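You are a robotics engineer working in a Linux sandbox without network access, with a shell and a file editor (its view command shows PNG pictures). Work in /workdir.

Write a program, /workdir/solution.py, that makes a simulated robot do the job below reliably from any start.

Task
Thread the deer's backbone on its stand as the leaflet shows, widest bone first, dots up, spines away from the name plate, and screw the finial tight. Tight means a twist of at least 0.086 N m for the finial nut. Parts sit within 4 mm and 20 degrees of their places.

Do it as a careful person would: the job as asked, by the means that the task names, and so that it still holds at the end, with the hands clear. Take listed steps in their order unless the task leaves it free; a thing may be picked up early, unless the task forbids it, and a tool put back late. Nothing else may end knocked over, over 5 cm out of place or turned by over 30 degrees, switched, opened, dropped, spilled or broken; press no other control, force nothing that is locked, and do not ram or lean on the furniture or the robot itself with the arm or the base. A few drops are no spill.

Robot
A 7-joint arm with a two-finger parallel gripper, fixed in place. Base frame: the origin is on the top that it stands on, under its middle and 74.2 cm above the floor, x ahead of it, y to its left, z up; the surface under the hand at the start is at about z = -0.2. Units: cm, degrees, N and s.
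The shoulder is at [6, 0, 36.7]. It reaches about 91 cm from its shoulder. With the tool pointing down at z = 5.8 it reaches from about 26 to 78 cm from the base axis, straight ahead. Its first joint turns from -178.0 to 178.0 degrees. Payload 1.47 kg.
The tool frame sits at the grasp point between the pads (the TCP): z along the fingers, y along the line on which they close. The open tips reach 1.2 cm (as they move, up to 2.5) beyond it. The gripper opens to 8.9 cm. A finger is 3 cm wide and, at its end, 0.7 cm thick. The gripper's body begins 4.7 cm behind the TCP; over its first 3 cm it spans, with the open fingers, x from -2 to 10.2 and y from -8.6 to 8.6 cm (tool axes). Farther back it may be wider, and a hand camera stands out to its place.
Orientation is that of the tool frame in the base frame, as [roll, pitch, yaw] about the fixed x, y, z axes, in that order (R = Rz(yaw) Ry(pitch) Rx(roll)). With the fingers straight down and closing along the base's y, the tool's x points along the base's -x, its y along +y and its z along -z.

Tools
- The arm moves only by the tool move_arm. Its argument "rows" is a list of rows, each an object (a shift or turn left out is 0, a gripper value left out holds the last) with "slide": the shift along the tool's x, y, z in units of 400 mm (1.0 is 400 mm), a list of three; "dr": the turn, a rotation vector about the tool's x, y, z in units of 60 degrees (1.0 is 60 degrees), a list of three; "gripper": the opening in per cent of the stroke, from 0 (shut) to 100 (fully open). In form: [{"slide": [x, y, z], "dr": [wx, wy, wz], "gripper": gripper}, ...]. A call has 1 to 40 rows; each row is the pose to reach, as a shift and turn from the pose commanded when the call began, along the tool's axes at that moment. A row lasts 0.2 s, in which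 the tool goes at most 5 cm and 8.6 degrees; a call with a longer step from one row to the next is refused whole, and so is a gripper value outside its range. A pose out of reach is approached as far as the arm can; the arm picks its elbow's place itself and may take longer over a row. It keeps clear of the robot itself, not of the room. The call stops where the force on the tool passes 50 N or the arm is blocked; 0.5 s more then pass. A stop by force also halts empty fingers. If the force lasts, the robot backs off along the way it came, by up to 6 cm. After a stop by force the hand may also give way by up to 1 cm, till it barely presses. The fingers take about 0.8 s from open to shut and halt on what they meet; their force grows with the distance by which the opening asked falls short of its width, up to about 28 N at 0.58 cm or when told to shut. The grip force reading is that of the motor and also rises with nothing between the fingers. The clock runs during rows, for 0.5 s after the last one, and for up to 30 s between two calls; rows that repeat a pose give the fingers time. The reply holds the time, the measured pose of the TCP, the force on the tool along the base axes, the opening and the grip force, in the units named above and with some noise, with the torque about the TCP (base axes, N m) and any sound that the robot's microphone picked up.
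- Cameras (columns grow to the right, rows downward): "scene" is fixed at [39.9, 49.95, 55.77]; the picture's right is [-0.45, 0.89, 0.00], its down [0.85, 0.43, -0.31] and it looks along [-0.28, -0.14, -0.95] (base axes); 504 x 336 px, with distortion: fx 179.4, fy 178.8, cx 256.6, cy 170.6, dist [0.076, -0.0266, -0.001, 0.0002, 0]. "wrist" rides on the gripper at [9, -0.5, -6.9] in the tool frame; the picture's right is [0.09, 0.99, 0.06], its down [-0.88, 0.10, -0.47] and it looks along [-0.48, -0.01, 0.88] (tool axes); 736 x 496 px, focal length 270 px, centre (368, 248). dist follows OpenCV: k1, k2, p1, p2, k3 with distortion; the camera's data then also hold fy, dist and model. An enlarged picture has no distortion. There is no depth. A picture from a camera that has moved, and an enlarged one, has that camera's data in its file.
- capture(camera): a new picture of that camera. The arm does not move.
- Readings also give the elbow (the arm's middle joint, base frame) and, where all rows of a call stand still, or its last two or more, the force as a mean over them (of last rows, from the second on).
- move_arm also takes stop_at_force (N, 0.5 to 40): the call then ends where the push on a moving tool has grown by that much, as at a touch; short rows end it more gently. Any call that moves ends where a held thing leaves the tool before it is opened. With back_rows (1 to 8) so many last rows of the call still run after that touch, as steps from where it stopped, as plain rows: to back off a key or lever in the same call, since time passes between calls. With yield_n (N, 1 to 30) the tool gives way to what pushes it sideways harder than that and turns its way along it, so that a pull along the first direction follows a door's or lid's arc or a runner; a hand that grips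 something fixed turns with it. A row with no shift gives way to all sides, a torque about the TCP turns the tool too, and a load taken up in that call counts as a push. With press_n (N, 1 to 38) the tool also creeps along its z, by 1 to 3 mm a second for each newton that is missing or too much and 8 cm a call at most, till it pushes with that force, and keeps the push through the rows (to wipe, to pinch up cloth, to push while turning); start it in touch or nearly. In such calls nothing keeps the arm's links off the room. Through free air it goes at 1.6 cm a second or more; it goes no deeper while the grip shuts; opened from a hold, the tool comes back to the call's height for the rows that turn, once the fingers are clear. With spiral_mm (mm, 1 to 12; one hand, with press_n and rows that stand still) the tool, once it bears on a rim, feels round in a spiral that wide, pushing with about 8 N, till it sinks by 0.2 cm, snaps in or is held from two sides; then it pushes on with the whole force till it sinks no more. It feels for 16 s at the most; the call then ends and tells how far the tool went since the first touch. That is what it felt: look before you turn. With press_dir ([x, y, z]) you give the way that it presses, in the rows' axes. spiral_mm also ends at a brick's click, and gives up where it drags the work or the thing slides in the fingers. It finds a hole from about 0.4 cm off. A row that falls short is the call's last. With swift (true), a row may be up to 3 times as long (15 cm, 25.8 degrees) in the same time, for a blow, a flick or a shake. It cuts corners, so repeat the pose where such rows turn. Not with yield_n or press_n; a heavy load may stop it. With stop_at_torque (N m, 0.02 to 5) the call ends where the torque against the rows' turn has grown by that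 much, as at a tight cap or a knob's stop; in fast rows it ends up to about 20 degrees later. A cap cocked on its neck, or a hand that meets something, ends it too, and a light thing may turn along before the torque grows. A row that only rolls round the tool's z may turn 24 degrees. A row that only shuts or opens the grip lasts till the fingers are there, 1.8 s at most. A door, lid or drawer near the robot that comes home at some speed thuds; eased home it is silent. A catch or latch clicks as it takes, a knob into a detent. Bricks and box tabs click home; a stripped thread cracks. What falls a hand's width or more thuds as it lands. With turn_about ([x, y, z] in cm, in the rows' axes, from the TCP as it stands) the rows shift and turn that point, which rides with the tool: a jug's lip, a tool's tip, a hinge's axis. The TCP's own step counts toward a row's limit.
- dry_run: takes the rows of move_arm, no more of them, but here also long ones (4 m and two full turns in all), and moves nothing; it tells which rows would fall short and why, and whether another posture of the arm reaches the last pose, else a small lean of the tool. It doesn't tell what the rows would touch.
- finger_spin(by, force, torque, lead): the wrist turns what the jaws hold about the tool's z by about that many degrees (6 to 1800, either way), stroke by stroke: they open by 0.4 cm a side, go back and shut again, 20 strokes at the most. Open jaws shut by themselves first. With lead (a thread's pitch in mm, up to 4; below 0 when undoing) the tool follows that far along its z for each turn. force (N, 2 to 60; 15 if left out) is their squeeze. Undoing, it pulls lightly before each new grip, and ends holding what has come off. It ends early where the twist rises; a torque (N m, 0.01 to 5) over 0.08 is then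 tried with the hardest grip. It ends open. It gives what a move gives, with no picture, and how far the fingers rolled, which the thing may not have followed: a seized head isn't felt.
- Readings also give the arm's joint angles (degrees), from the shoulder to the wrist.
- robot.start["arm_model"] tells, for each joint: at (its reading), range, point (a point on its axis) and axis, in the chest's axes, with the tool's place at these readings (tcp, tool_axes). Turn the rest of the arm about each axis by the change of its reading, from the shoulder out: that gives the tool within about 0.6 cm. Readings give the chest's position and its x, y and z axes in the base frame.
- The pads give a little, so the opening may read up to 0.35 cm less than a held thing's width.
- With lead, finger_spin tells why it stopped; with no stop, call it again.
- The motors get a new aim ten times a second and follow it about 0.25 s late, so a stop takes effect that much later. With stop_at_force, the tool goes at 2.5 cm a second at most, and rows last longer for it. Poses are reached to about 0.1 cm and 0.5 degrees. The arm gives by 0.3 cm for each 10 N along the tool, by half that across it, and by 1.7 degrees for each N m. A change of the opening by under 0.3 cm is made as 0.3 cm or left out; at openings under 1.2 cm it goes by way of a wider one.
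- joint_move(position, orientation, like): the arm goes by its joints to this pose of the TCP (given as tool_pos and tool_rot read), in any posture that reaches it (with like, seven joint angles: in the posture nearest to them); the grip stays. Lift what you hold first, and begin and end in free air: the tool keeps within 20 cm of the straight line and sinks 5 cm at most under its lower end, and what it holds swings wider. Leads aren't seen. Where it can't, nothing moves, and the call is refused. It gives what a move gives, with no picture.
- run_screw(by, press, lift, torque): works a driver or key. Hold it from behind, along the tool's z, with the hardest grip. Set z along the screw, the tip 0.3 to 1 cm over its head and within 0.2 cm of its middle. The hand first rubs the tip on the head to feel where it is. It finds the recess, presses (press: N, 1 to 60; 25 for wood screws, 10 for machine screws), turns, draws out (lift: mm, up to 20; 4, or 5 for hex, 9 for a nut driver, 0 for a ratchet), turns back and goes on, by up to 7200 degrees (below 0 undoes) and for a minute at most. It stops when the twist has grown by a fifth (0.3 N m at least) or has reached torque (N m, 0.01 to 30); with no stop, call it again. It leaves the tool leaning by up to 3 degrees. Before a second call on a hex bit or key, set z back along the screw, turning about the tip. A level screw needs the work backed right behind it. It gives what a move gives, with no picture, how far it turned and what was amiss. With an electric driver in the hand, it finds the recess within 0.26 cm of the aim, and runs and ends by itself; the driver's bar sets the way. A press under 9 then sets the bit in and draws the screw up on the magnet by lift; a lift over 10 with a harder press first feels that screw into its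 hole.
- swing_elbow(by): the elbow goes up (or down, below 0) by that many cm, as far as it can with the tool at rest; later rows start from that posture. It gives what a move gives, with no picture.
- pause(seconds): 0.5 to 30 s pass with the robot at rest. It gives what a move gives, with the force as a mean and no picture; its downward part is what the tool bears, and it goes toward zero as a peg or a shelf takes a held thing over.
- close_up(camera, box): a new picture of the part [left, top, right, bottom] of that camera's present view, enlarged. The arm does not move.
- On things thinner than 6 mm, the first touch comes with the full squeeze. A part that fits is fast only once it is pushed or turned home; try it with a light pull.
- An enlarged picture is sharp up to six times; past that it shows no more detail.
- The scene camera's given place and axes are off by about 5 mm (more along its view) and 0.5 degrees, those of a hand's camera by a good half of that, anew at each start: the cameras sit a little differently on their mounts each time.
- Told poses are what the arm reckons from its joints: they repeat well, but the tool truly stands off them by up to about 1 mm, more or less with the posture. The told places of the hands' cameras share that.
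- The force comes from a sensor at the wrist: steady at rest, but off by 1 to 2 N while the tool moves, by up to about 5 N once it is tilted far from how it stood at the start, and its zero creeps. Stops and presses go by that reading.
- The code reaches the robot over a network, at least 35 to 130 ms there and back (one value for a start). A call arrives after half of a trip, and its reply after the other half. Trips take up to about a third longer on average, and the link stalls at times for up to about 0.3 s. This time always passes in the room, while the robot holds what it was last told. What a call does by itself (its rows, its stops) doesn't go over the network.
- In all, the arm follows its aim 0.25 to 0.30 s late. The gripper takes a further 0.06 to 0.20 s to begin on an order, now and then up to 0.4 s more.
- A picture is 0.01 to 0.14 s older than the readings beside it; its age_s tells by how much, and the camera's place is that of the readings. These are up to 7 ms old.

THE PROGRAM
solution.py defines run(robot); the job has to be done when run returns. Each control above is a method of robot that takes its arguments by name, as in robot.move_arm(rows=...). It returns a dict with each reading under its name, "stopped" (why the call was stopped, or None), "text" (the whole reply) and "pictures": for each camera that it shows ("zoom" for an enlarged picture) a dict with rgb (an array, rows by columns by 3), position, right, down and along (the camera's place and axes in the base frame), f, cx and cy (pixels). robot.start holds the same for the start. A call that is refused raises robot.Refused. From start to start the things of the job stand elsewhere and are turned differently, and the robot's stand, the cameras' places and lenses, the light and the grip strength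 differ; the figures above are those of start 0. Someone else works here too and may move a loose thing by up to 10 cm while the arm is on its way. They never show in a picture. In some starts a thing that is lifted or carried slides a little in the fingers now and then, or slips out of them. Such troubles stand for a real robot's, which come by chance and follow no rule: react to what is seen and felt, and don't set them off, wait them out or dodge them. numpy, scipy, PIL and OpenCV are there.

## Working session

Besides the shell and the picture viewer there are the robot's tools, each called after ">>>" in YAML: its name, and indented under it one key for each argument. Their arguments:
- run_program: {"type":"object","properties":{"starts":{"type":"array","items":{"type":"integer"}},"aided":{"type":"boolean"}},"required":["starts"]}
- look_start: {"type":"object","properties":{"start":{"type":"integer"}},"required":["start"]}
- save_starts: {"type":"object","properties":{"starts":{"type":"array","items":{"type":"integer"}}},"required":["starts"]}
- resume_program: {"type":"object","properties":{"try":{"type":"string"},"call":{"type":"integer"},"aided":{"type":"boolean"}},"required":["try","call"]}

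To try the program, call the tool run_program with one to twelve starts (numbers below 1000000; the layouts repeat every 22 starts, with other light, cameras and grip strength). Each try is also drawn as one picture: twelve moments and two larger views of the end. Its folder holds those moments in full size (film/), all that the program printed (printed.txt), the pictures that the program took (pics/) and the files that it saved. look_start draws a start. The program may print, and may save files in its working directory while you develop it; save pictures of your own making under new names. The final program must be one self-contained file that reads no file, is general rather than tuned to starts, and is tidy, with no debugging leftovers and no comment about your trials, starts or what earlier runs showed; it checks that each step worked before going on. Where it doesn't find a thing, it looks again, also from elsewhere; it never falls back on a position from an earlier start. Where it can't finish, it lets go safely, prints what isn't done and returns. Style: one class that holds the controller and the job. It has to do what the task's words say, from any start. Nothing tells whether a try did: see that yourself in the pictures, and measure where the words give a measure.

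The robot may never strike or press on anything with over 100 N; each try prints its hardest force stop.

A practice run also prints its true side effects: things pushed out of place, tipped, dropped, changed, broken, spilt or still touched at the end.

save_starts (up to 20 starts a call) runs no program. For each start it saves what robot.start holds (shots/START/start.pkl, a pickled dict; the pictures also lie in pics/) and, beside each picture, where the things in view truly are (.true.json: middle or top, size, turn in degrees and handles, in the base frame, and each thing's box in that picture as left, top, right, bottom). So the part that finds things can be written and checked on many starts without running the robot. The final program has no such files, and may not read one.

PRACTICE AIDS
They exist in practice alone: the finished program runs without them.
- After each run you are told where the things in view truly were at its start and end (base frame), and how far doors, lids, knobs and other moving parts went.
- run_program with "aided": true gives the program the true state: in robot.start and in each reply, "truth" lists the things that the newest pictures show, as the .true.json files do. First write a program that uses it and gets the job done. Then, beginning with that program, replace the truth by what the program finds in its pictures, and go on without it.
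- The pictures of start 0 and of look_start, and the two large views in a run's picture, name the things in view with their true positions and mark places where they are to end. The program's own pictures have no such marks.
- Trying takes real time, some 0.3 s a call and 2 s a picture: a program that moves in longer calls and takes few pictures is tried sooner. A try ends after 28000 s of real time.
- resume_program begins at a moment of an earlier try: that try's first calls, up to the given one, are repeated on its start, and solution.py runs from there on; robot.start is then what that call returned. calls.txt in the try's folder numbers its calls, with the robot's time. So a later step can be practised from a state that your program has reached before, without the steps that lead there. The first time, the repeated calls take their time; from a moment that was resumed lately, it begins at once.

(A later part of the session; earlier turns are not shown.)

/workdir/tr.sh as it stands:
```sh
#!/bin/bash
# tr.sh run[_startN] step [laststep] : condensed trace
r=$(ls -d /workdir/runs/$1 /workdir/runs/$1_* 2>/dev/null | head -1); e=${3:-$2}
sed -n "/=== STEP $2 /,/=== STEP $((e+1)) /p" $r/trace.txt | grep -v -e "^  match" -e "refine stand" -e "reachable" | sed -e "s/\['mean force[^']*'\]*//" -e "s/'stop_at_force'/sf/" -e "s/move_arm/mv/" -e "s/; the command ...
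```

```bash
cd /workdir; grep -n "    def \|^def \|^class " core.py
```

```text
52:def frame(at=(0, 0, 0), turn=(0, 0, 0)):
60:def hand_frame(at, heading, lean=0):
65:def corner_frame(at, heading, lean, behind):
71:def finger_span(lean, rise):
77:def raised(pose, by):
81:def apply(pose, points):
85:def turn_of(pose):
89:def heading_of(vector):
93:def toward(heading):
97:def tilt_of(pose):
101:def apart(a, b):
106:def box_distance(points, low, high):
111:def hidden_by_box(eye, points, low, high, margin):
118:def pillar_distance(points, at, radius, top):
125:def circle(centre, radius, count, sign=0):
131:def path(corners, spacing, sign=0):
141:def rectangle(x, y, z):
145:def lathe(profile, at=(0, 0), count=48):
150:def silhouette(points, eye, spacing, sign=0):
160:def facing(rim, eye):
165:def sees_underside(eye):
169:def wing(rank, side, z):
176:def spine_end(rank):
180:def spine(rank, z):
199:def bone_limbs(rank):
204:def solid_of(kind, rank):
216:def outline_of(part, eye, sharp):
240:def sample(image, pixels):
245:def edge_maps(image, bins):
260:def ring_mean(mask, inner, outer):
268:def peaks(score, least, spacing, most):
278:class BackboneJob:
281:    def __init__(self, robot):
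316:    def forward(self, angles):
327:    def posture(self, goal):
339:    def posture_like(self, goal, like):
359:    def spheres(self, angles, opening):
375:    def clearance(self, angles, opening, target=None):
405:    def read(self, reply):
412:    def glide(self, goal, step=2.5, **stops):
419:    def follow(self, poses, **stops):
424:    def arrive(self, reply, goal):
432:    def grip(self, opening):
436:    def is_clear(self, start, end, margin, ends):
446:    def waypoints(self, like):
458:    def route_to(self, angles):
475:    def travel(self, goal, angles=None):
481:    def swing(self, angles, splits=3):
500:    def visit(self, goal, gap=2.5):
508:    def camera_pose(picture):
513:    def view_of(self, picture):
517:    def wide_view(self):
521:    def close_view(self, point, radius):
533:    def eye(self, view):
536:    def project(self, view, points):
540:    def pixels_per_cm(self, view, point):
543:    def unproject(self, view, pixel, height):
547:    def visible(self, view, points, margin=0.1):
564:    def trace(self, view, part, pose, sharp):
574:    def match(self, view, guesses, anchor, reach, density):
596:    def find_edges(self, view, part, pose, reach):
617:    def misfit(self, edges, pose):
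621:    def refine(self, view, part, pose, free, reaches=(0.25, 0.15, 0.08)):
623:        def moved(values):
637:    def top_of(self, part):
640:    def middle_of(self, part):
643:    def flip(self, part):
647:    def resting(self, part, roll):
652:    def guesses(self, view, kind, point, lies):
664:    def inspect(self, kind, point, reach=1.8):
689:    def describe(self, part):
721:    def shows_dots(self, view, pose):
730:    def warmth(self, view, points):
735:    def shows_hole(self, view, pose):
741:    def spot(self):
756:        def on_ground(height):
772:        def amid_mat(inner, outer, share):
783:    def find_leaflet(self):
801:    def find_walls(self):
808:    def inset(self, places):
813:    def take_stock(self):
840:    def survey(self, satisfied, near):
842:        def covered(post):
865:    def peer(self, satisfied):
880:    def parts(self, kind, rank=0):
883:    def lacks(self, kind):
889:    def forget(self, part):
892:    def review(self, part):
905:    def find(self, kind, rank):
907:        def known():
926:    def looking_pose(self, point, heading, lean, distance, off_axis=20, aside=0):
931:    def calibrate(self):
933:        def awkwardness(part):
949:    def adjust(self, sightings):
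954:        def adopt(values):
959:        def misfit(values):
983:    def on_rod(self, height):
987:    def sees_name_plate(self):
989:        def face(columns):
1000:    def adopt_stand(self, pose):
1005:    def find_front(self):
1016:    def rod_view_pose(self, side, ahead=5.0):
1021:    def check_stand(self):
1035:    def locate_rod(self):
1053:    def cross(self, first, second):
1066:    def grips_on(self, part, leans):
1070:        def offer(place, width, spare, cost=0):
1073:        def centred(y, heading, floor, rise):
1097:    def rolling_grip(self, part, lean, turn):
1106:    def shifting_grips(self, part):
1116:    def next_grips(self, part):
1123:    def ways_to(self, part, grips):
1130:    def reachable(self, part, poses, grips):
1151:    def along(way, share):
1155:    def approach(self, ways):
1166:    def pick(self, part, ways):
1178:    def lift(self, part, way):
1198:    def pinches_well(self, disc):
1214:    def board_came_up(self, disc, view):
1222:    def feels_held(self):
1225:    def let_go(self):
1229:    def measure_held(self, least=0.6):
1251:    def set_down(self, roll):
1256:        def lying(way):
1275:    def fetch(self, kind, rank, attempt):
1307:    def threading_pose(self, height):
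1314:    def lowest_height(self, seat):
1326:    def line_up(self):
1340:    def withdraw(self):
1344:    def held_height(self):
1347:    def held_offset(self):
1350:    def circle_down(self, pose, radius, depth):
1355:    def lead_bone(self, seat, attempt):
1368:    def lead_disc(self):
1376:    def shake_down(self, part, release):
1385:    def is_seated(self, part, seat):
1393:    def shows_on_stack(self, view, part):
1403:    def add(self, kind, rank):
1428:    def start_finial(self):
1444:    def spin(self, way):
1459:    def tighten(self):
1475:    def screw_finial(self):
1485:    def prepare(self):
1494:    def retire(self):
1503:    def run(self):
1518:def run(robot):
```

```bash
cd /workdir; W=220 ./tr.sh 041_start160 13 | sed -n '75,190p'
```

```text
   #513 t699.1 pause  {'seconds': 0.5} [37.31, 25.49, 7.84] F [-0.6, 0.8, 0.2] Tz -0.01 w 3.73 0.0  
  refine nut pic[166] q0.66 [37.39 25.45 -0.12] yaw 0.0 d [-0.06  0.01 -0.05]
  refine nut pic[166] q0.64 [37.33 25.5   1.76] yaw -15.3 tilt 170.4 d [ 0.17  0.05 -0.2 ]
  refine nut pic[166] q0.97 [37.94 25.45  1.02] yaw -90.8 tilt 84.5 d [-0.17 -0.   -0.02]
< inspect nut0 [37.94 25.45  1.03] yaw -90.8 tilt 84.5 (0.9s)
< review nut0 [37.94 25.45  1.03] yaw -90.8 tilt 84.5 (1.6s)
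> lift nut0 [37.94 25.45  1.03] yaw -90.8 tilt 84.5 
   #515 t700.6 mv 3  [37.18, 25.46, 5.31] F [-0.6, 0.4, 0.4] Tz -0.01 w 3.73 0.0  
   #516 t702.7 mv 8 {sf: 5} [37.21, 25.43, 3.2] F [-1.0, 0.5, 0.4] Tz -0.01 w 3.73 0.5 STOP stopped in row 8: the force on the tool changed by as much as was asked
   #517 t703.9 mv 3  [37.19, 25.44, 7.78] F [-0.9, 0.6, 0.2] Tz -0.01 w 3.73 0.0  
< lift False (3.1s)
< pick False (8.2s)
> pick nut0 [37.94 25.45  1.03] yaw -90.8 tilt 84.5 [8]
   #518 t705.0 mv 2  [37.19, 25.45, 7.75] F [-0.9, 0.8, 0.2] Tz -0.01 w 3.73 0.2  
   #519 t705.8 joint_move   [37.19, 25.45, 7.76] F [-0.8, 0.6, 0.1] Tz -0.02 w 3.73 0.0 q [  34   21    4  139    5   25 -146]  
> review nut0 [37.94 25.45  1.03] yaw -90.8 tilt 84.5
   #520 t706.9 pause  {'seconds': 0.5} [37.19, 25.45, 7.76] F [-0.6, 0.7, 0.4] Tz -0.01 w 3.73 0.1  
  refine nut pic[167] q0.68 [37.4  25.47 -0.12] yaw 0.0 d [-0.02  0.02 -0.05]
  refine nut pic[167] q0.63 [37.32 25.53  1.79] yaw -149.8 tilt 169.6 d [ 0.19  0.07 -0.17]
  refine nut pic[167] q0.97 [37.94 25.46  1.04] yaw -90.9 tilt 84.6 d [-0.15  0.   -0.  ]
< inspect nut0 [37.95 25.46  1.03] yaw -90.9 tilt 84.6 (1.1s)
< review nut0 [37.95 25.46  1.03] yaw -90.9 tilt 84.6 (1.8s)
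> lift nut0 [37.95 25.46  1.03] yaw -90.9 tilt 84.6 
   #522 t708.5 mv 2  [37.15, 25.51, 5.35] F [-0.4, 0.6, 0.5] Tz -0.01 w 3.73 0.1  
   #523 t710.7 mv 8 {sf: 5} [37.26, 25.51, 3.19] F [-0.7, 0.9, 0.4] Tz 0.0 w 3.73 0.0 STOP stopped in row 8: the force on the tool changed by as much as was asked
   #524 t711.9 mv 3  [37.15, 25.48, 7.82] F [-0.6, 0.6, 0.2] Tz -0.01 w 3.73 0.1  
< lift False (3.2s)
< pick False (6.3s)
> pick nut0 [37.95 25.46  1.03] yaw -90.9 tilt 84.6 [7]
   #525 t712.9 mv 2  [37.15, 25.47, 7.8] F [-0.7, 0.8, 0.1] Tz -0.01 w 3.73 0.0  
   #526 t717.6 joint_move   [36.83, 25.48, 7.89] F [-0.2, 0.8, 0.3] Tz -0.04 w 3.73 0.1 q [ 41  18  -1 146 -12  13  52]  
> review nut0 [37.95 25.46  1.03] yaw -90.9 tilt 84.6
   #527 t718.7 pause  {'seconds': 0.5} [36.82, 25.5, 7.89] F [-0.4, 0.8, 0.4] Tz -0.03 w 3.73 0.1  
  refine nut pic[168] q0.63 [36.79 25.46 -0.32] yaw 0.0 d [-0.05 -0.02 -0.25]
  refine nut pic[168] q0.39 [36.85 26.18  1.14] yaw 11.8 tilt 123.5 d [-0.22  0.07 -0.48]
  refine nut pic[168] q0.79 [38.17 25.41  1.23] yaw -91.4 tilt 86.6 d [0.07 0.02 0.2 ]
< inspect nut0 [38.04 25.42  1.04] yaw -91.4 tilt 86.6 (1.0s)
< review nut0 [38.04 25.42  1.04] yaw -91.4 tilt 86.6 (1.6s)
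> lift nut0 [38.04 25.42  1.04] yaw -91.4 tilt 86.6 
   #529 t720.3 mv 3  [36.87, 25.42, 5.44] F [-0.6, 0.9, 0.1] Tz -0.04 w 3.73 0.2  
   #530 t722.6 mv 8 {sf: 5} [36.82, 25.48, 2.91] F [-0.3, 0.7, 0.5] Tz -0.03 w 3.73 0.1 STOP stopped in row 8: the force on the tool changed by as much as was asked
   #531 t724.0 mv 2  [36.84, 25.51, 3.01] F [-0.4, 0.3, 2.5] Tz -0.04 w 2.24 27.6  
   #532 t726.0 mv 7  [36.84, 25.48, 4.3] F [-0.5, 0.4, -0.2] Tz -0.03 w 2.24 28.0  
   #533 t727.3 mv 4  [36.86, 25.46, 7.9] F [-0.9, 0.7, 0.0] Tz -0.04 w 2.24 28.2  
< lift True (8.7s)
< pick True (14.1s)
> set_down 90
   #534 t729.0 joint_move   [40.74, 4.06, 20.06] F [-0.6, 0.3, -0.3] Tz -0.02 w 2.24 27.7 q [ 10 -13  -1 156 -16  33  73]  
   #535 t730.7 joint_move   [52.95, 5.48, 7.86] F [-0.2, 0.7, 0.2] Tz -0.04 w 2.24 28.5 q [ 10  26  -3 131 -24  18  80]  
   #536 t735.8 mv 22 {sf: 3} [52.94, 5.49, 3.01] F [-0.7, 1.0, 0.6] Tz -0.02 w 2.24 28.0 STOP stopped in row 22: the force on the tool changed by as much as was asked
   #537 t737.0 mv 2  [52.94, 5.49, 3.0] F [-0.6, 0.9, 0.1] Tz -0.02 w 3.73 0.0  
   #538 t738.2 mv 3  [52.94, 5.42, 7.84] F [-0.5, 0.9, 0.3] Tz -0.02 w 3.73 0.0  
< set_down True (13.9s)
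> pick nut0 [53.75  4.5   1.08] yaw -140.0 tilt 90.0 [2]
   #539 t739.2 mv 2  [52.95, 5.43, 7.81] F [-0.4, 0.8, 0.4] Tz -0.03 w 3.73 0.0  
   #540 t740.5 joint_move   [52.95, 5.54, 18.02] F [-0.7, 1.2, 0.2] Tz -0.04 w 3.73 0.0 q [ 10  11  -1 132 -15  32  72]  
   #541 t744.0 joint_move   [40.7, 4.76, 20.02] F [-0.3, 1.0, 0.7] Tz -0.05 w 3.73 0.2 q [ 19 -13  -1 158 -53  36 -67]  
   #542 t745.7 joint_move   [52.25, 6.31, 8.02] F [-0.6, 0.9, 0.5] Tz -0.04 w 3.73 0.1 q [ 17  26  -3 131 -73  26 -48]  
> review nut0 [53.75  4.5   1.08] yaw -140.0 tilt 90.0
   #543 t746.8 pause  {'seconds': 0.5} [52.24, 6.31, 8.01] F [-0.6, 0.7, 0.6] Tz -0.03 w 3.73 0.0  
  refine nut pic[169] q0.49 [52.95  5.54  0.5 ] yaw 0.0 d [-0.58  0.8   0.57]
  refine nut pic[169] q0.66 [52.82  5.47  1.98] yaw 60.3 tilt 159.1 d [-0.17  0.2   0.13]
  refine nut pic[169] q0.93 [53.79  4.51  0.96] yaw -140.6 tilt 84.1 d [-0.17  0.12 -0.08]
< inspect nut0 [53.73  4.58  1.02] yaw -140.6 tilt 84.1 (1.0s)
< review nut0 [53.73  4.58  1.02] yaw -140.6 tilt 84.1 (1.6s)
> lift nut0 [53.73  4.58  1.02] yaw -140.6 tilt 84.1 
   #545 t748.1 mv 2  [52.42, 6.29, 5.76] F [-0.1, 1.3, 0.1] Tz -0.08 w 3.73 0.1  
   #546 t750.3 mv 8 {sf: 5} [52.37, 6.17, 3.22] F [-0.2, 1.0, 0.6] Tz -0.05 w 3.73 0.1  
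   #547 t751.7 mv 2  [52.37, 6.16, 3.22] F [-0.4, 0.9, 0.6] Tz -0.04 w 2.28 28.0  
   #548 t753.7 mv 7  [52.34, 6.27, 4.6] F [-0.4, 0.8, -0.4] Tz -0.04 w 2.28 27.9  
   #549 t755.3 mv 5  [52.3, 6.21, 8.17] F [-0.2, 1.1, -0.1] Tz -0.07 w 2.28 27.9  
< lift True (7.4s)
< pick True (14.1s)
> set_down 0
   REFUSED joint_move {'position': [51.81523989819196, 4.164466613373683, 36.99841728227203], 'orientation': [-179.98462173122786, -59.99031131505841, 9.990346450982612], 'like': [-11.735303190838511, -18.820202781841118
   #550 t763.8 mv 37 {sf: 10} [53.2, 7.44, 18.78] F [0.1, 1.5, -0.5] Tz -0.15 w 2.28 28.0  
   #551 t771.8 mv 37 {sf: 10} [52.94, 5.77, 31.52] F [-0.2, 0.8, -0.3] Tz -0.15 w 2.28 27.9  
   #552 t775.6 mv 16 {sf: 10} [51.83, 4.17, 37.0] F [-0.3, 1.7, -0.5] Tz -0.3 w 2.28 27.3  
   #553 t777.9 joint_move   [51.87, 4.13, 7.28] F [-0.4, 1.3, -0.2] Tz -0.24 w 2.28 27.8 q [ -3  59   4 145  -8 -83  -8]  
   #554 t782.9 mv 22 {sf: 3} [51.85, 4.17, 2.46] F [-0.7, 1.0, 1.1] Tz -0.24 w 2.28 28.1 STOP stopped in row 22: the force on the tool changed by as much as was asked
   #555 t784.3 mv 2  [51.85, 4.17, 2.45] F [-0.8, 1.1, 0.8] Tz -0.23 w 3.76 0.0  
   #556 t785.5 mv 3  [51.83, 4.19, 7.27] F [-0.2, 0.7, 0.1] Tz -0.17 w 3.76 0.2  
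< set_down True (33.9s)
> pick nut0 [53.75  4.5  -0.07] yaw 100.0 [24]
   #557 t786.6 mv 2  [51.84, 4.19, 7.24] F [-0.2, 0.9, 0.0] Tz -0.2 w 3.76 0.0  
   #558 t788.0 joint_move   [51.74, 4.2, 18.0] F [-0.4, 1.0, 0.4] Tz -0.21 w 3.76 0.0 q [ -4  32   5 160  -8 -70  -5]  
   #559 t790.6 joint_move   [53.79, 4.45, 7.8] F [-0.1, 0.1, -0.2] Tz -0.03 w 3.76 0.1 q [  5  28   0 126   0  26 -19]  
> review nut0 [53.75  4.5  -0.07] yaw 100.0
   #560 t791.7 pause  {'seconds': 0.5} [53.78, 4.46, 7.76] F [-0.6, 0.7, 0.1] Tz -0.02 w 3.76 0.0  
  refine nut pic[170] q0.95 [53.89  4.55  0.05] yaw 0.0 d [0.05 0.01 0.11]
< inspect nut0 [53.82  4.52 -0.07] yaw 0.0 (0.8s)
< review nut0 [53.82  4.52 -0.07] yaw 0.0 (1.5s)
> lift nut0 [53.82  4.52 -0.07] yaw 0.0 
   #562 t793.0 mv 3  [53.82, 4.57, 5.31] F [-0.9, 0.4, 0.1] Tz -0.02 w 3.76 0.1  
   #563 t795.3 mv 8 {sf: 5} [53.83, 4.49, 2.8] F [-1.0, 0.8, 0.3] Tz -0.02 w 3.76 0.2  
   #564 t796.7 mv 2  [53.81, 4.5, 2.78] F [-0.7, 0.7, 0.6] Tz -0.02 w 2.28 27.9  
   #565 t798.6 mv 7  [53.79, 4.49, 4.11] F [-0.8, 0.7, -0.4] Tz -0.02 w 2.28 27.9  
   #566 t800.2 mv 5  [53.84, 4.55, 7.78] F [-0.3, 0.9, -0.5] Tz -0.02 w 2.28 27.7  
< lift True (8.2s)
< pick True (13.2s)
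< fetch None (148.7s)
> start_finial
> line_up
> check_stand
   #567 t801.9 joint_move   [57.41, 4.98, 24.79] F [5.4, 1.7, 13.7] Tz -0.05 w 0.0 22.9 q [  4  12   2 116   0  49 -19] STOP the held thing left the tool
< check_stand False (2.1s)
< line_up False (2.1s)
   #568 t802.9 mv 2  [56.44, 4.8, 23.26] F [-1.0, 0.8, 0.0] Tz -0.03 w 0.0 22.5  
< start_finial False (2.9s)
> fetch nut 0 1
held False ([0.011, -0.015, 2.846], 'axis', array([ 0.1, -0. ]))
> set_down 0
   #569 t804.6 mv 2  [56.42, 4.8, 23.22] F [-1.0, 0.9, 0.2] Tz -0.03 w 3.7 0.0  
< set_down None (1.4s)
   #570 t806.2 mv 2  [56.42, 4.8, 23.22] F [-1.1, 0.6, 0.2] Tz -0.03 w 8.84 0.0  
   #571 t807.3 mv 2  [56.42, 4.8, 23.22] F [-1.0, 0.8, 0.0] Tz -0.03 w 8.84 0.0  
```

```bash
cd /workdir; sed -n 1,50p core.py; sed -n 278,506p core.py
```

```text
"""Threads the deer's backbone on its stand and screws the finial tight.

Units are cm, degrees and N. A pose is a 4 x 4 matrix. A part's frame has its origin in the middle
of its underside and z along its hole. A bone's y points along its spine, the stand's y away from
its name plate. The shapes below are nominal: the kit's scale is measured at each start.

An outline has a row for each point on an edge: position, tangent, and 1 if the picture is known to
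be brighter on the tangent's left, -1 if darker, else 0.
"""
from contextlib import suppress
from functools import lru_cache
from heapq import heappop, heappush
from itertools import islice, product
from types import SimpleNamespace as Record

import cv2
import numpy as np
from numpy.linalg import inv, norm
from scipy.optimize import least_squares
from scipy.spatial import ConvexHull
from scipy.spatial.transform import Rotation

BONES = 6
HEIGHT = {"bone": 1.9, "disc": 0.5, "nut": 2.2, "stand": 2.0}
RADIUS = {"bone": 5.6, "disc": 1.5, "nut": 1.25, "stand": 8.2}
FALLEN = {"bone": [[(-25, 2), (25, 2)], [(80, 1.75), (100, 1.75)]],
          "disc": [[(20, 1.3)], [(40, 1.5)], [(60, 1.7)]],
          "nut": [[(180, 1.1), (153, 1.1), (125, 1.2)], [(90, 1.2)], [(35, 1.3)]]}
PEG_SEAT = 1.7
FELT_PINCH = 0.9
COLLAR_TOP, ROD_SHOULDER, THREAD_START, ROD_TIP = 3.0, 16.7, 17.3, 18.0
THREAD_LEAD_MM = 0.7
TWIST_NM = 0.15

STROKE = 8.88
FINGER_TIP = 2.5
FINGER_HALF_WIDTH = 1.5
SHOULDER = np.array([6.0, 0.0])
PEDESTAL = (-14, -13.2, 6.5), (13.2, 21.6, 10)
LEANS = (0, 10, 18, 26, 34, 42, 52)
WAYPOINTS = (14, 33, 62), (26, 33, 62), (37, 33, 62), (18, 0, 99), (37, 0, 99), (20, 35, 35), (42, 35, 35)
ROD_VIEWS = (4.5, 5), (-4.5, 5), (-5.5, 6.5), (5.5, 6.5)

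LEAST_MATCH = 0.35
CELL = 0.25
GROUND = np.stack(np.meshgrid(np.arange(-30, 110, CELL), np.arange(-95, 95, CELL)), axis=-1)
X, Y, Z, ROLL, PITCH, YAW = range(6)


# ---------------------------------------------------------------- geometry
class BackboneJob:
    """The arm's controller and the job. A step that cannot be done raises RuntimeError."""

    def __init__(self, robot):
        self.robot = robot
        start = robot.start
        self.read(start)
        self.aim = self.tool
        chest = frame(start["chest position"])
        chest[:3, :3] = np.transpose(start["chest axes"])
        model = start["arm_model"]
        tool = frame(model["tcp"])
        tool[:3, :3] = np.transpose(model["tool_axes"])
        self.arm = Record(angles=np.array(model["at"]), limits=np.array(model["range"]), tool=chest @ tool,
                          points=apply(chest, model["point"]), axes=np.array(model["axis"]) @ chest[:3, :3].T)
        self.told_mount = inv(self.tool) @ self.camera_pose(robot.capture(camera="wrist")["pictures"]["wrist"])
        self.mount = self.told_mount
        self.table = -0.5
        self.scale = 1.0
        self.calibrated = False
        self.mat = np.zeros(GROUND.shape[:2], bool)
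        self.bare = np.zeros(GROUND.shape[:2], bool)
        self.paper = np.zeros(GROUND.shape[:2], bool)
        self.walls = np.zeros((0, 3))
        self.bumped = False
        self.leaflet = None
        self.stand = None
        self.stand_heights = []
        self.wanted = [each for rank in range(BONES) for each in (("disc", 0), ("bone", rank))][1:] + [("nut", 0)]
        self.loose = []
        self.dismissed = []
        self.unexplained = []
        self.pegs = []
        self.easings = []
        self.held = None

    # ------------------------------------------------------------ kinematics and room

    def forward(self, angles):
        """The tool's pose, and a point on each joint's axis and its direction."""
        pose, points, axes = np.eye(4), [], []
        for point, axis, change in zip(self.arm.points, self.arm.axes, angles - self.arm.angles):
            points.append(apply(pose, point))
            axes.append(pose[:3, :3] @ axis)
            joint = frame(turn=axis * change)
            joint[:3, 3] = point - joint[:3, :3] @ point
            pose = pose @ joint
        return pose @ self.arm.tool, np.array(points), np.array(axes)

    def posture(self, goal):
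        """Joint angles for a tool pose, with the elbow out to a side if the wrist would reach its limit, or None."""
        out = heading_of(apply(goal, (0, 0, -25))[:2] - SHOULDER)
        for swivel in (0, 60, -60):
            like = np.array([out + swivel, 20, -swivel, 110, 0, 50, 0])
            rest = inv(self.forward(like)[0]) @ goal
            like[6] = heading_of((rest[0, 0] + rest[1, 1], rest[1, 0] - rest[0, 1]))
            angles = self.posture_like(goal, like)
            if angles is not None or not swivel and abs(like[6]) < 150:
                break
        return angles

    def posture_like(self, goal, like):
        """Joint angles for a tool pose that are near these, with the elbow up and away from the limits, or None."""
        low, high = (self.arm.limits + (5, -5)).T
        low[3], low[4], high[4] = 27, -90, 90
        angles = np.clip(like, low, high)
        ease = np.array([1, 1, 0.15, 1, 1, 1, 1])
        for _ in range(35):
            pose, points, axes = self.forward(angles)
            error = np.r_[(goal - pose)[:3, 3] / 30, np.radians(turn_of(goal @ inv(pose)))]
            if abs(error).max() < 5e-4:
                return angles if abs(axes[3, 2]) < 0.55 and abs(angles[0]) < 135 else None
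            jacobian = np.vstack([np.cross(axes, pose[:3, 3] - points).T / 30, axes.T])
            weights = ease
            for _ in range(2):
                weighted = jacobian * weights
                step = weights * (weighted.T @ np.linalg.solve(weighted @ weighted.T + 1e-4 * np.eye(6), error))
                weights = ease * ~((angles <= low) & (step < 0) | (angles >= high) & (step > 0))
            angles = np.clip(angles + np.degrees(step) * 0.35 / max(0.35, abs(step).max()), low, high)
        return None

    def spheres(self, angles, opening):
        """Centres and radii of spheres round the forearm, the hand and what it holds."""
        tool, joints, _ = self.forward(angles)
        hand = [(-3.8, 0, -9.8, 2.8), (5.5, 0, -10.5, 1), (0, 0, -16, 4.8), (0, 0, -21, 4.3), (0, 0, -26, 4.6),
                (*apply(self.mount, (0, 0, -1.2)), 2.2)]
        for side in (1, -1):
            pad = side * (opening / 2 + 0.35)
            hand += [(1.2, pad, 2.2, 0.35), (-1.2, pad, 2.2, 0.35), (0, pad + side * 0.2, 0, 1.6),
                     (0, side * (3.7 + 0.37 * opening), -4, 1.7), (0, side * 2.6, -7, 3.1), (0, side * 1.4, -11.5, 3.7)]
        hand = np.array(hand)
        if self.held:
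            surface = solid_of(self.held.kind, self.held.rank)[::12] * self.scale
            hand = np.vstack([hand, np.c_[apply(self.held.in_hand, surface), np.full(len(surface), 0.3)]])
        forearm = joints[5] + np.outer((0, 0.25, 0.5, 1), joints[3] - joints[5])
        return np.vstack([apply(tool, hand[:, :3]), forearm]), np.r_[hand[:, 3], 6, 6, 6.5, 6.5]

    def clearance(self, angles, opening, target=None):
        """The gap between the arm and all that is known in the room; the fingers may touch a target and the table."""
        centres, radii = self.spheres(angles, opening)
        fingers = radii < 1.65
        gaps = [np.where(fingers & bool(target), np.inf, centres[:, 2] - self.table),
                *(-centres[:, :2] @ wall[:2] - wall[2] for wall in self.walls),
                box_distance(centres, *PEDESTAL),
                pillar_distance(centres, SHOULDER, 5.5, 42), pillar_distance(centres, (-11, 17), 4, 200)]
        if self.leaflet is not None:
            local = apply(inv(self.leaflet), centres)
            gaps.append(np.maximum(box_distance(local, (-24, 0, -9), (24, 21, 29)), local @ (0, -0.91, 0.41)))
        if self.stand:
            local = apply(inv(self.stand.pose), centres) / self.scale
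            top = COLLAR_TOP + self.stand.load
            stack = (5.5, -1.8, 0.8, min(top, 9.5)), (4, -1.8, 0.8, top), (1.7, -1.7, 2.7, top), (0.3, 0, 4.7, top)
            for x, front, back, z in stack * bool(self.stand.load):
                gaps.append(self.scale * box_distance(local, (-x, front, COLLAR_TOP), (x, back, z)))
            gaps += [self.scale * box_distance(local, (-6.5, -5, -9), (6.5, 5, HEIGHT["stand"])) + 0.8 * fingers,
                     self.scale * pillar_distance(local, (0, 0), 2, COLLAR_TOP) + 0.6 * fingers,
                     self.scale * pillar_distance(local, (0, 0), 0.8, ROD_TIP)]
        for peg in self.pegs:
            gaps.append(pillar_distance(centres, peg, 0.3, self.table + 1.5))
        for part in self.loose:
            if part is not target and norm(centres - part.pose[:3, 3], axis=1).min() < 16:
                surface = apply(part.pose, solid_of(part.kind, part.rank)[::5] * self.scale)
                gaps.append(norm(centres[:, None] - surface, axis=2).min(axis=1) + 0.7)
        return (np.min(gaps, axis=0) - radii).min()

    # ------------------------------------------------------------ moving

    def read(self, reply):
        self.tool = frame(reply["tool_pos"])
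        self.tool[:3, :3] = Rotation.from_euler("xyz", reply["tool_rot"], degrees=True).as_matrix()
        self.angles = np.array(reply["joint angles"])
        self.opening = reply["grip_width"]
        return reply

    def glide(self, goal, step=2.5, **stops):
        """Goes straight to the goal by so many cm a row; tells whether it got there."""
        change = inv(self.aim) @ goal
        shift, turn = change[:3, 3], turn_of(change)
        count = int(min(38, max(norm(shift) / step, norm(turn) / 8))) + 1
        return self.follow([self.aim @ frame(shift * share, turn * share) for share in np.arange(1, count + 1) / count], **stops)

    def follow(self, poses, **stops):
        changes = [inv(self.aim) @ pose for pose in poses + poses[-1:]]
        rows = [{"slide": (change[:3, 3] / 40).tolist(), "dr": (turn_of(change) / 60).tolist()} for change in changes]
        return self.arrive(self.robot.move_arm(rows=rows, **stops), poses[-1])

    def arrive(self, reply, goal):
        """Keeps track of the commanded pose, round which the measured one scatters; tells whether the goal was reached."""
        stopped = self.read(reply)["stopped"]
        miss = inv(goal) @ self.tool
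        share = 1 if stopped or norm(miss[:3, 3]) > 0.3 or norm(turn_of(miss)) > 1 else 0.2
        self.aim = goal @ frame(share * miss[:3, 3], share * turn_of(miss))
        return not stopped and norm(miss[:3, 3]) < 0.6 and norm(turn_of(miss)) < 3

    def grip(self, opening):
        row = {"gripper": float(np.clip(100 * opening / STROKE, 0, 100))}
        self.read(self.robot.move_arm(rows=[row, row]))

    def is_clear(self, start, end, margin, ends):
        """Whether the arm keeps this margin between two postures; near a tighter end of the route, it has to gain room steadily."""
        count = 3 + int(max(abs(end - start)[:4].max() / 2, abs(end - start).max() / 8))
        for angles in np.linspace(end, start, count)[:-1]:
            tool = self.forward(angles)[0]
            needed = min(margin, *(gap - 0.5 + norm((tool - pose)[:3, 3]) / 5 for pose, gap in ends))
            if self.clearance(angles, self.opening) < needed:
                return False
        return True

    def waypoints(self, like):
        """Postures with the hand above this one's, and drawn to an easy distance from the shoulder."""
        pose, found = self.forward(like)[0], []
        out = pose[:2, 3] - SHOULDER
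        for height, *reach in WAYPOINTS:
            above = pose.copy()
            above[:3, 3] = *(SHOULDER + out / norm(out) * np.clip(norm(out), *reach)), max(height, pose[2, 3])
            upright = hand_frame(above[:3, 3], heading_of(np.cross((0, 0, 1), pose[:3, 1])))
            postures = (self.posture_like(each, like) for each in (above, upright))
            found += islice((each for each in postures if each is not None), 1)
        return found

    def route_to(self, angles):
        """The postures on the shortest clear way to these angles, or none."""
        nodes = np.array([self.angles, *self.waypoints(self.angles), *self.waypoints(angles), angles])
        lengths = norm(nodes[:, None] - nodes, axis=2) + 30 * (1 - np.eye(len(nodes)))
        ends = [(self.forward(end)[0], self.clearance(end, self.opening)) for end in (self.angles, angles)]
        for margin in (3, 1.5, 0.7):
            queue, left = [(0, [0])], set(range(len(nodes)))
            while queue:
                route = heappop(queue)[1]
                if route[-1] in left and (len(route) == 1 or self.is_clear(*nodes[route[-2:]], margin, ends)):
                    if route[-1] == len(nodes) - 1:
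                        return list(nodes[route[1:]])
                    left.remove(route[-1])
                    for node in left:
                        heappush(queue, (lengths[route + [node], route[1:] + [node, -1]].sum(), route + [node]))
        return []

    def travel(self, goal, angles=None):
        """Goes to the goal by the joints, over whatever is in the way; tells whether it got there."""
        angles = self.posture(goal) if angles is None else angles
        route = angles is not None and self.clearance(angles, self.opening) > -0.5 and self.route_to(angles)
        return bool(route) and all(self.swing(each) for each in route)

    def swing(self, angles, splits=3):
        """Turns the joints evenly to these angles, in parts that keep the tool near a straight line.

        Where the joint move is refused, or after a bump, the tool feels its way along by rows."""
        pose, halfway = self.forward(angles)[0], (self.angles + angles) / 2
        middle = self.forward(halfway)[0][:3, 3]
        bow = norm(middle - (pose + self.tool)[:3, 3] / 2)
        if splits and (bow > 14 or middle[2] < min(pose[2, 3], self.tool[2, 3]) - 3):
            return self.swing(halfway, splits - 1) and self.swing(angles, splits - 1)
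        orientation = Rotation.from_matrix(pose[:3, :3]).as_euler("xyz", degrees=True)
        if not self.bumped:
            with suppress(self.robot.Refused):
                reply = self.robot.joint_move(position=pose[:3, 3].tolist(), orientation=orientation.tolist(), like=angles.tolist())
                self.bumped = any(word in str(reply["stopped"]) for word in ("force", "blocked"))
                return self.arrive(reply, pose)
        count = 2 + int(abs(angles - self.angles).sum() / 3)
        poses = [self.forward(each)[0] for each in np.linspace(self.angles, angles, count)[1:]]
        return all(self.follow(poses[index:index + 36], stop_at_force=10) for index in range(0, len(poses), 36))

    def visit(self, goal, gap=2.5):
        """Travels to a pose for looking, if it is within reach and well clear of everything."""
        angles = self.posture(goal)
        return angles is not None and self.clearance(angles, self.opening) > gap and self.travel(goal, angles)

    # ------------------------------------------------------------ pictures
```

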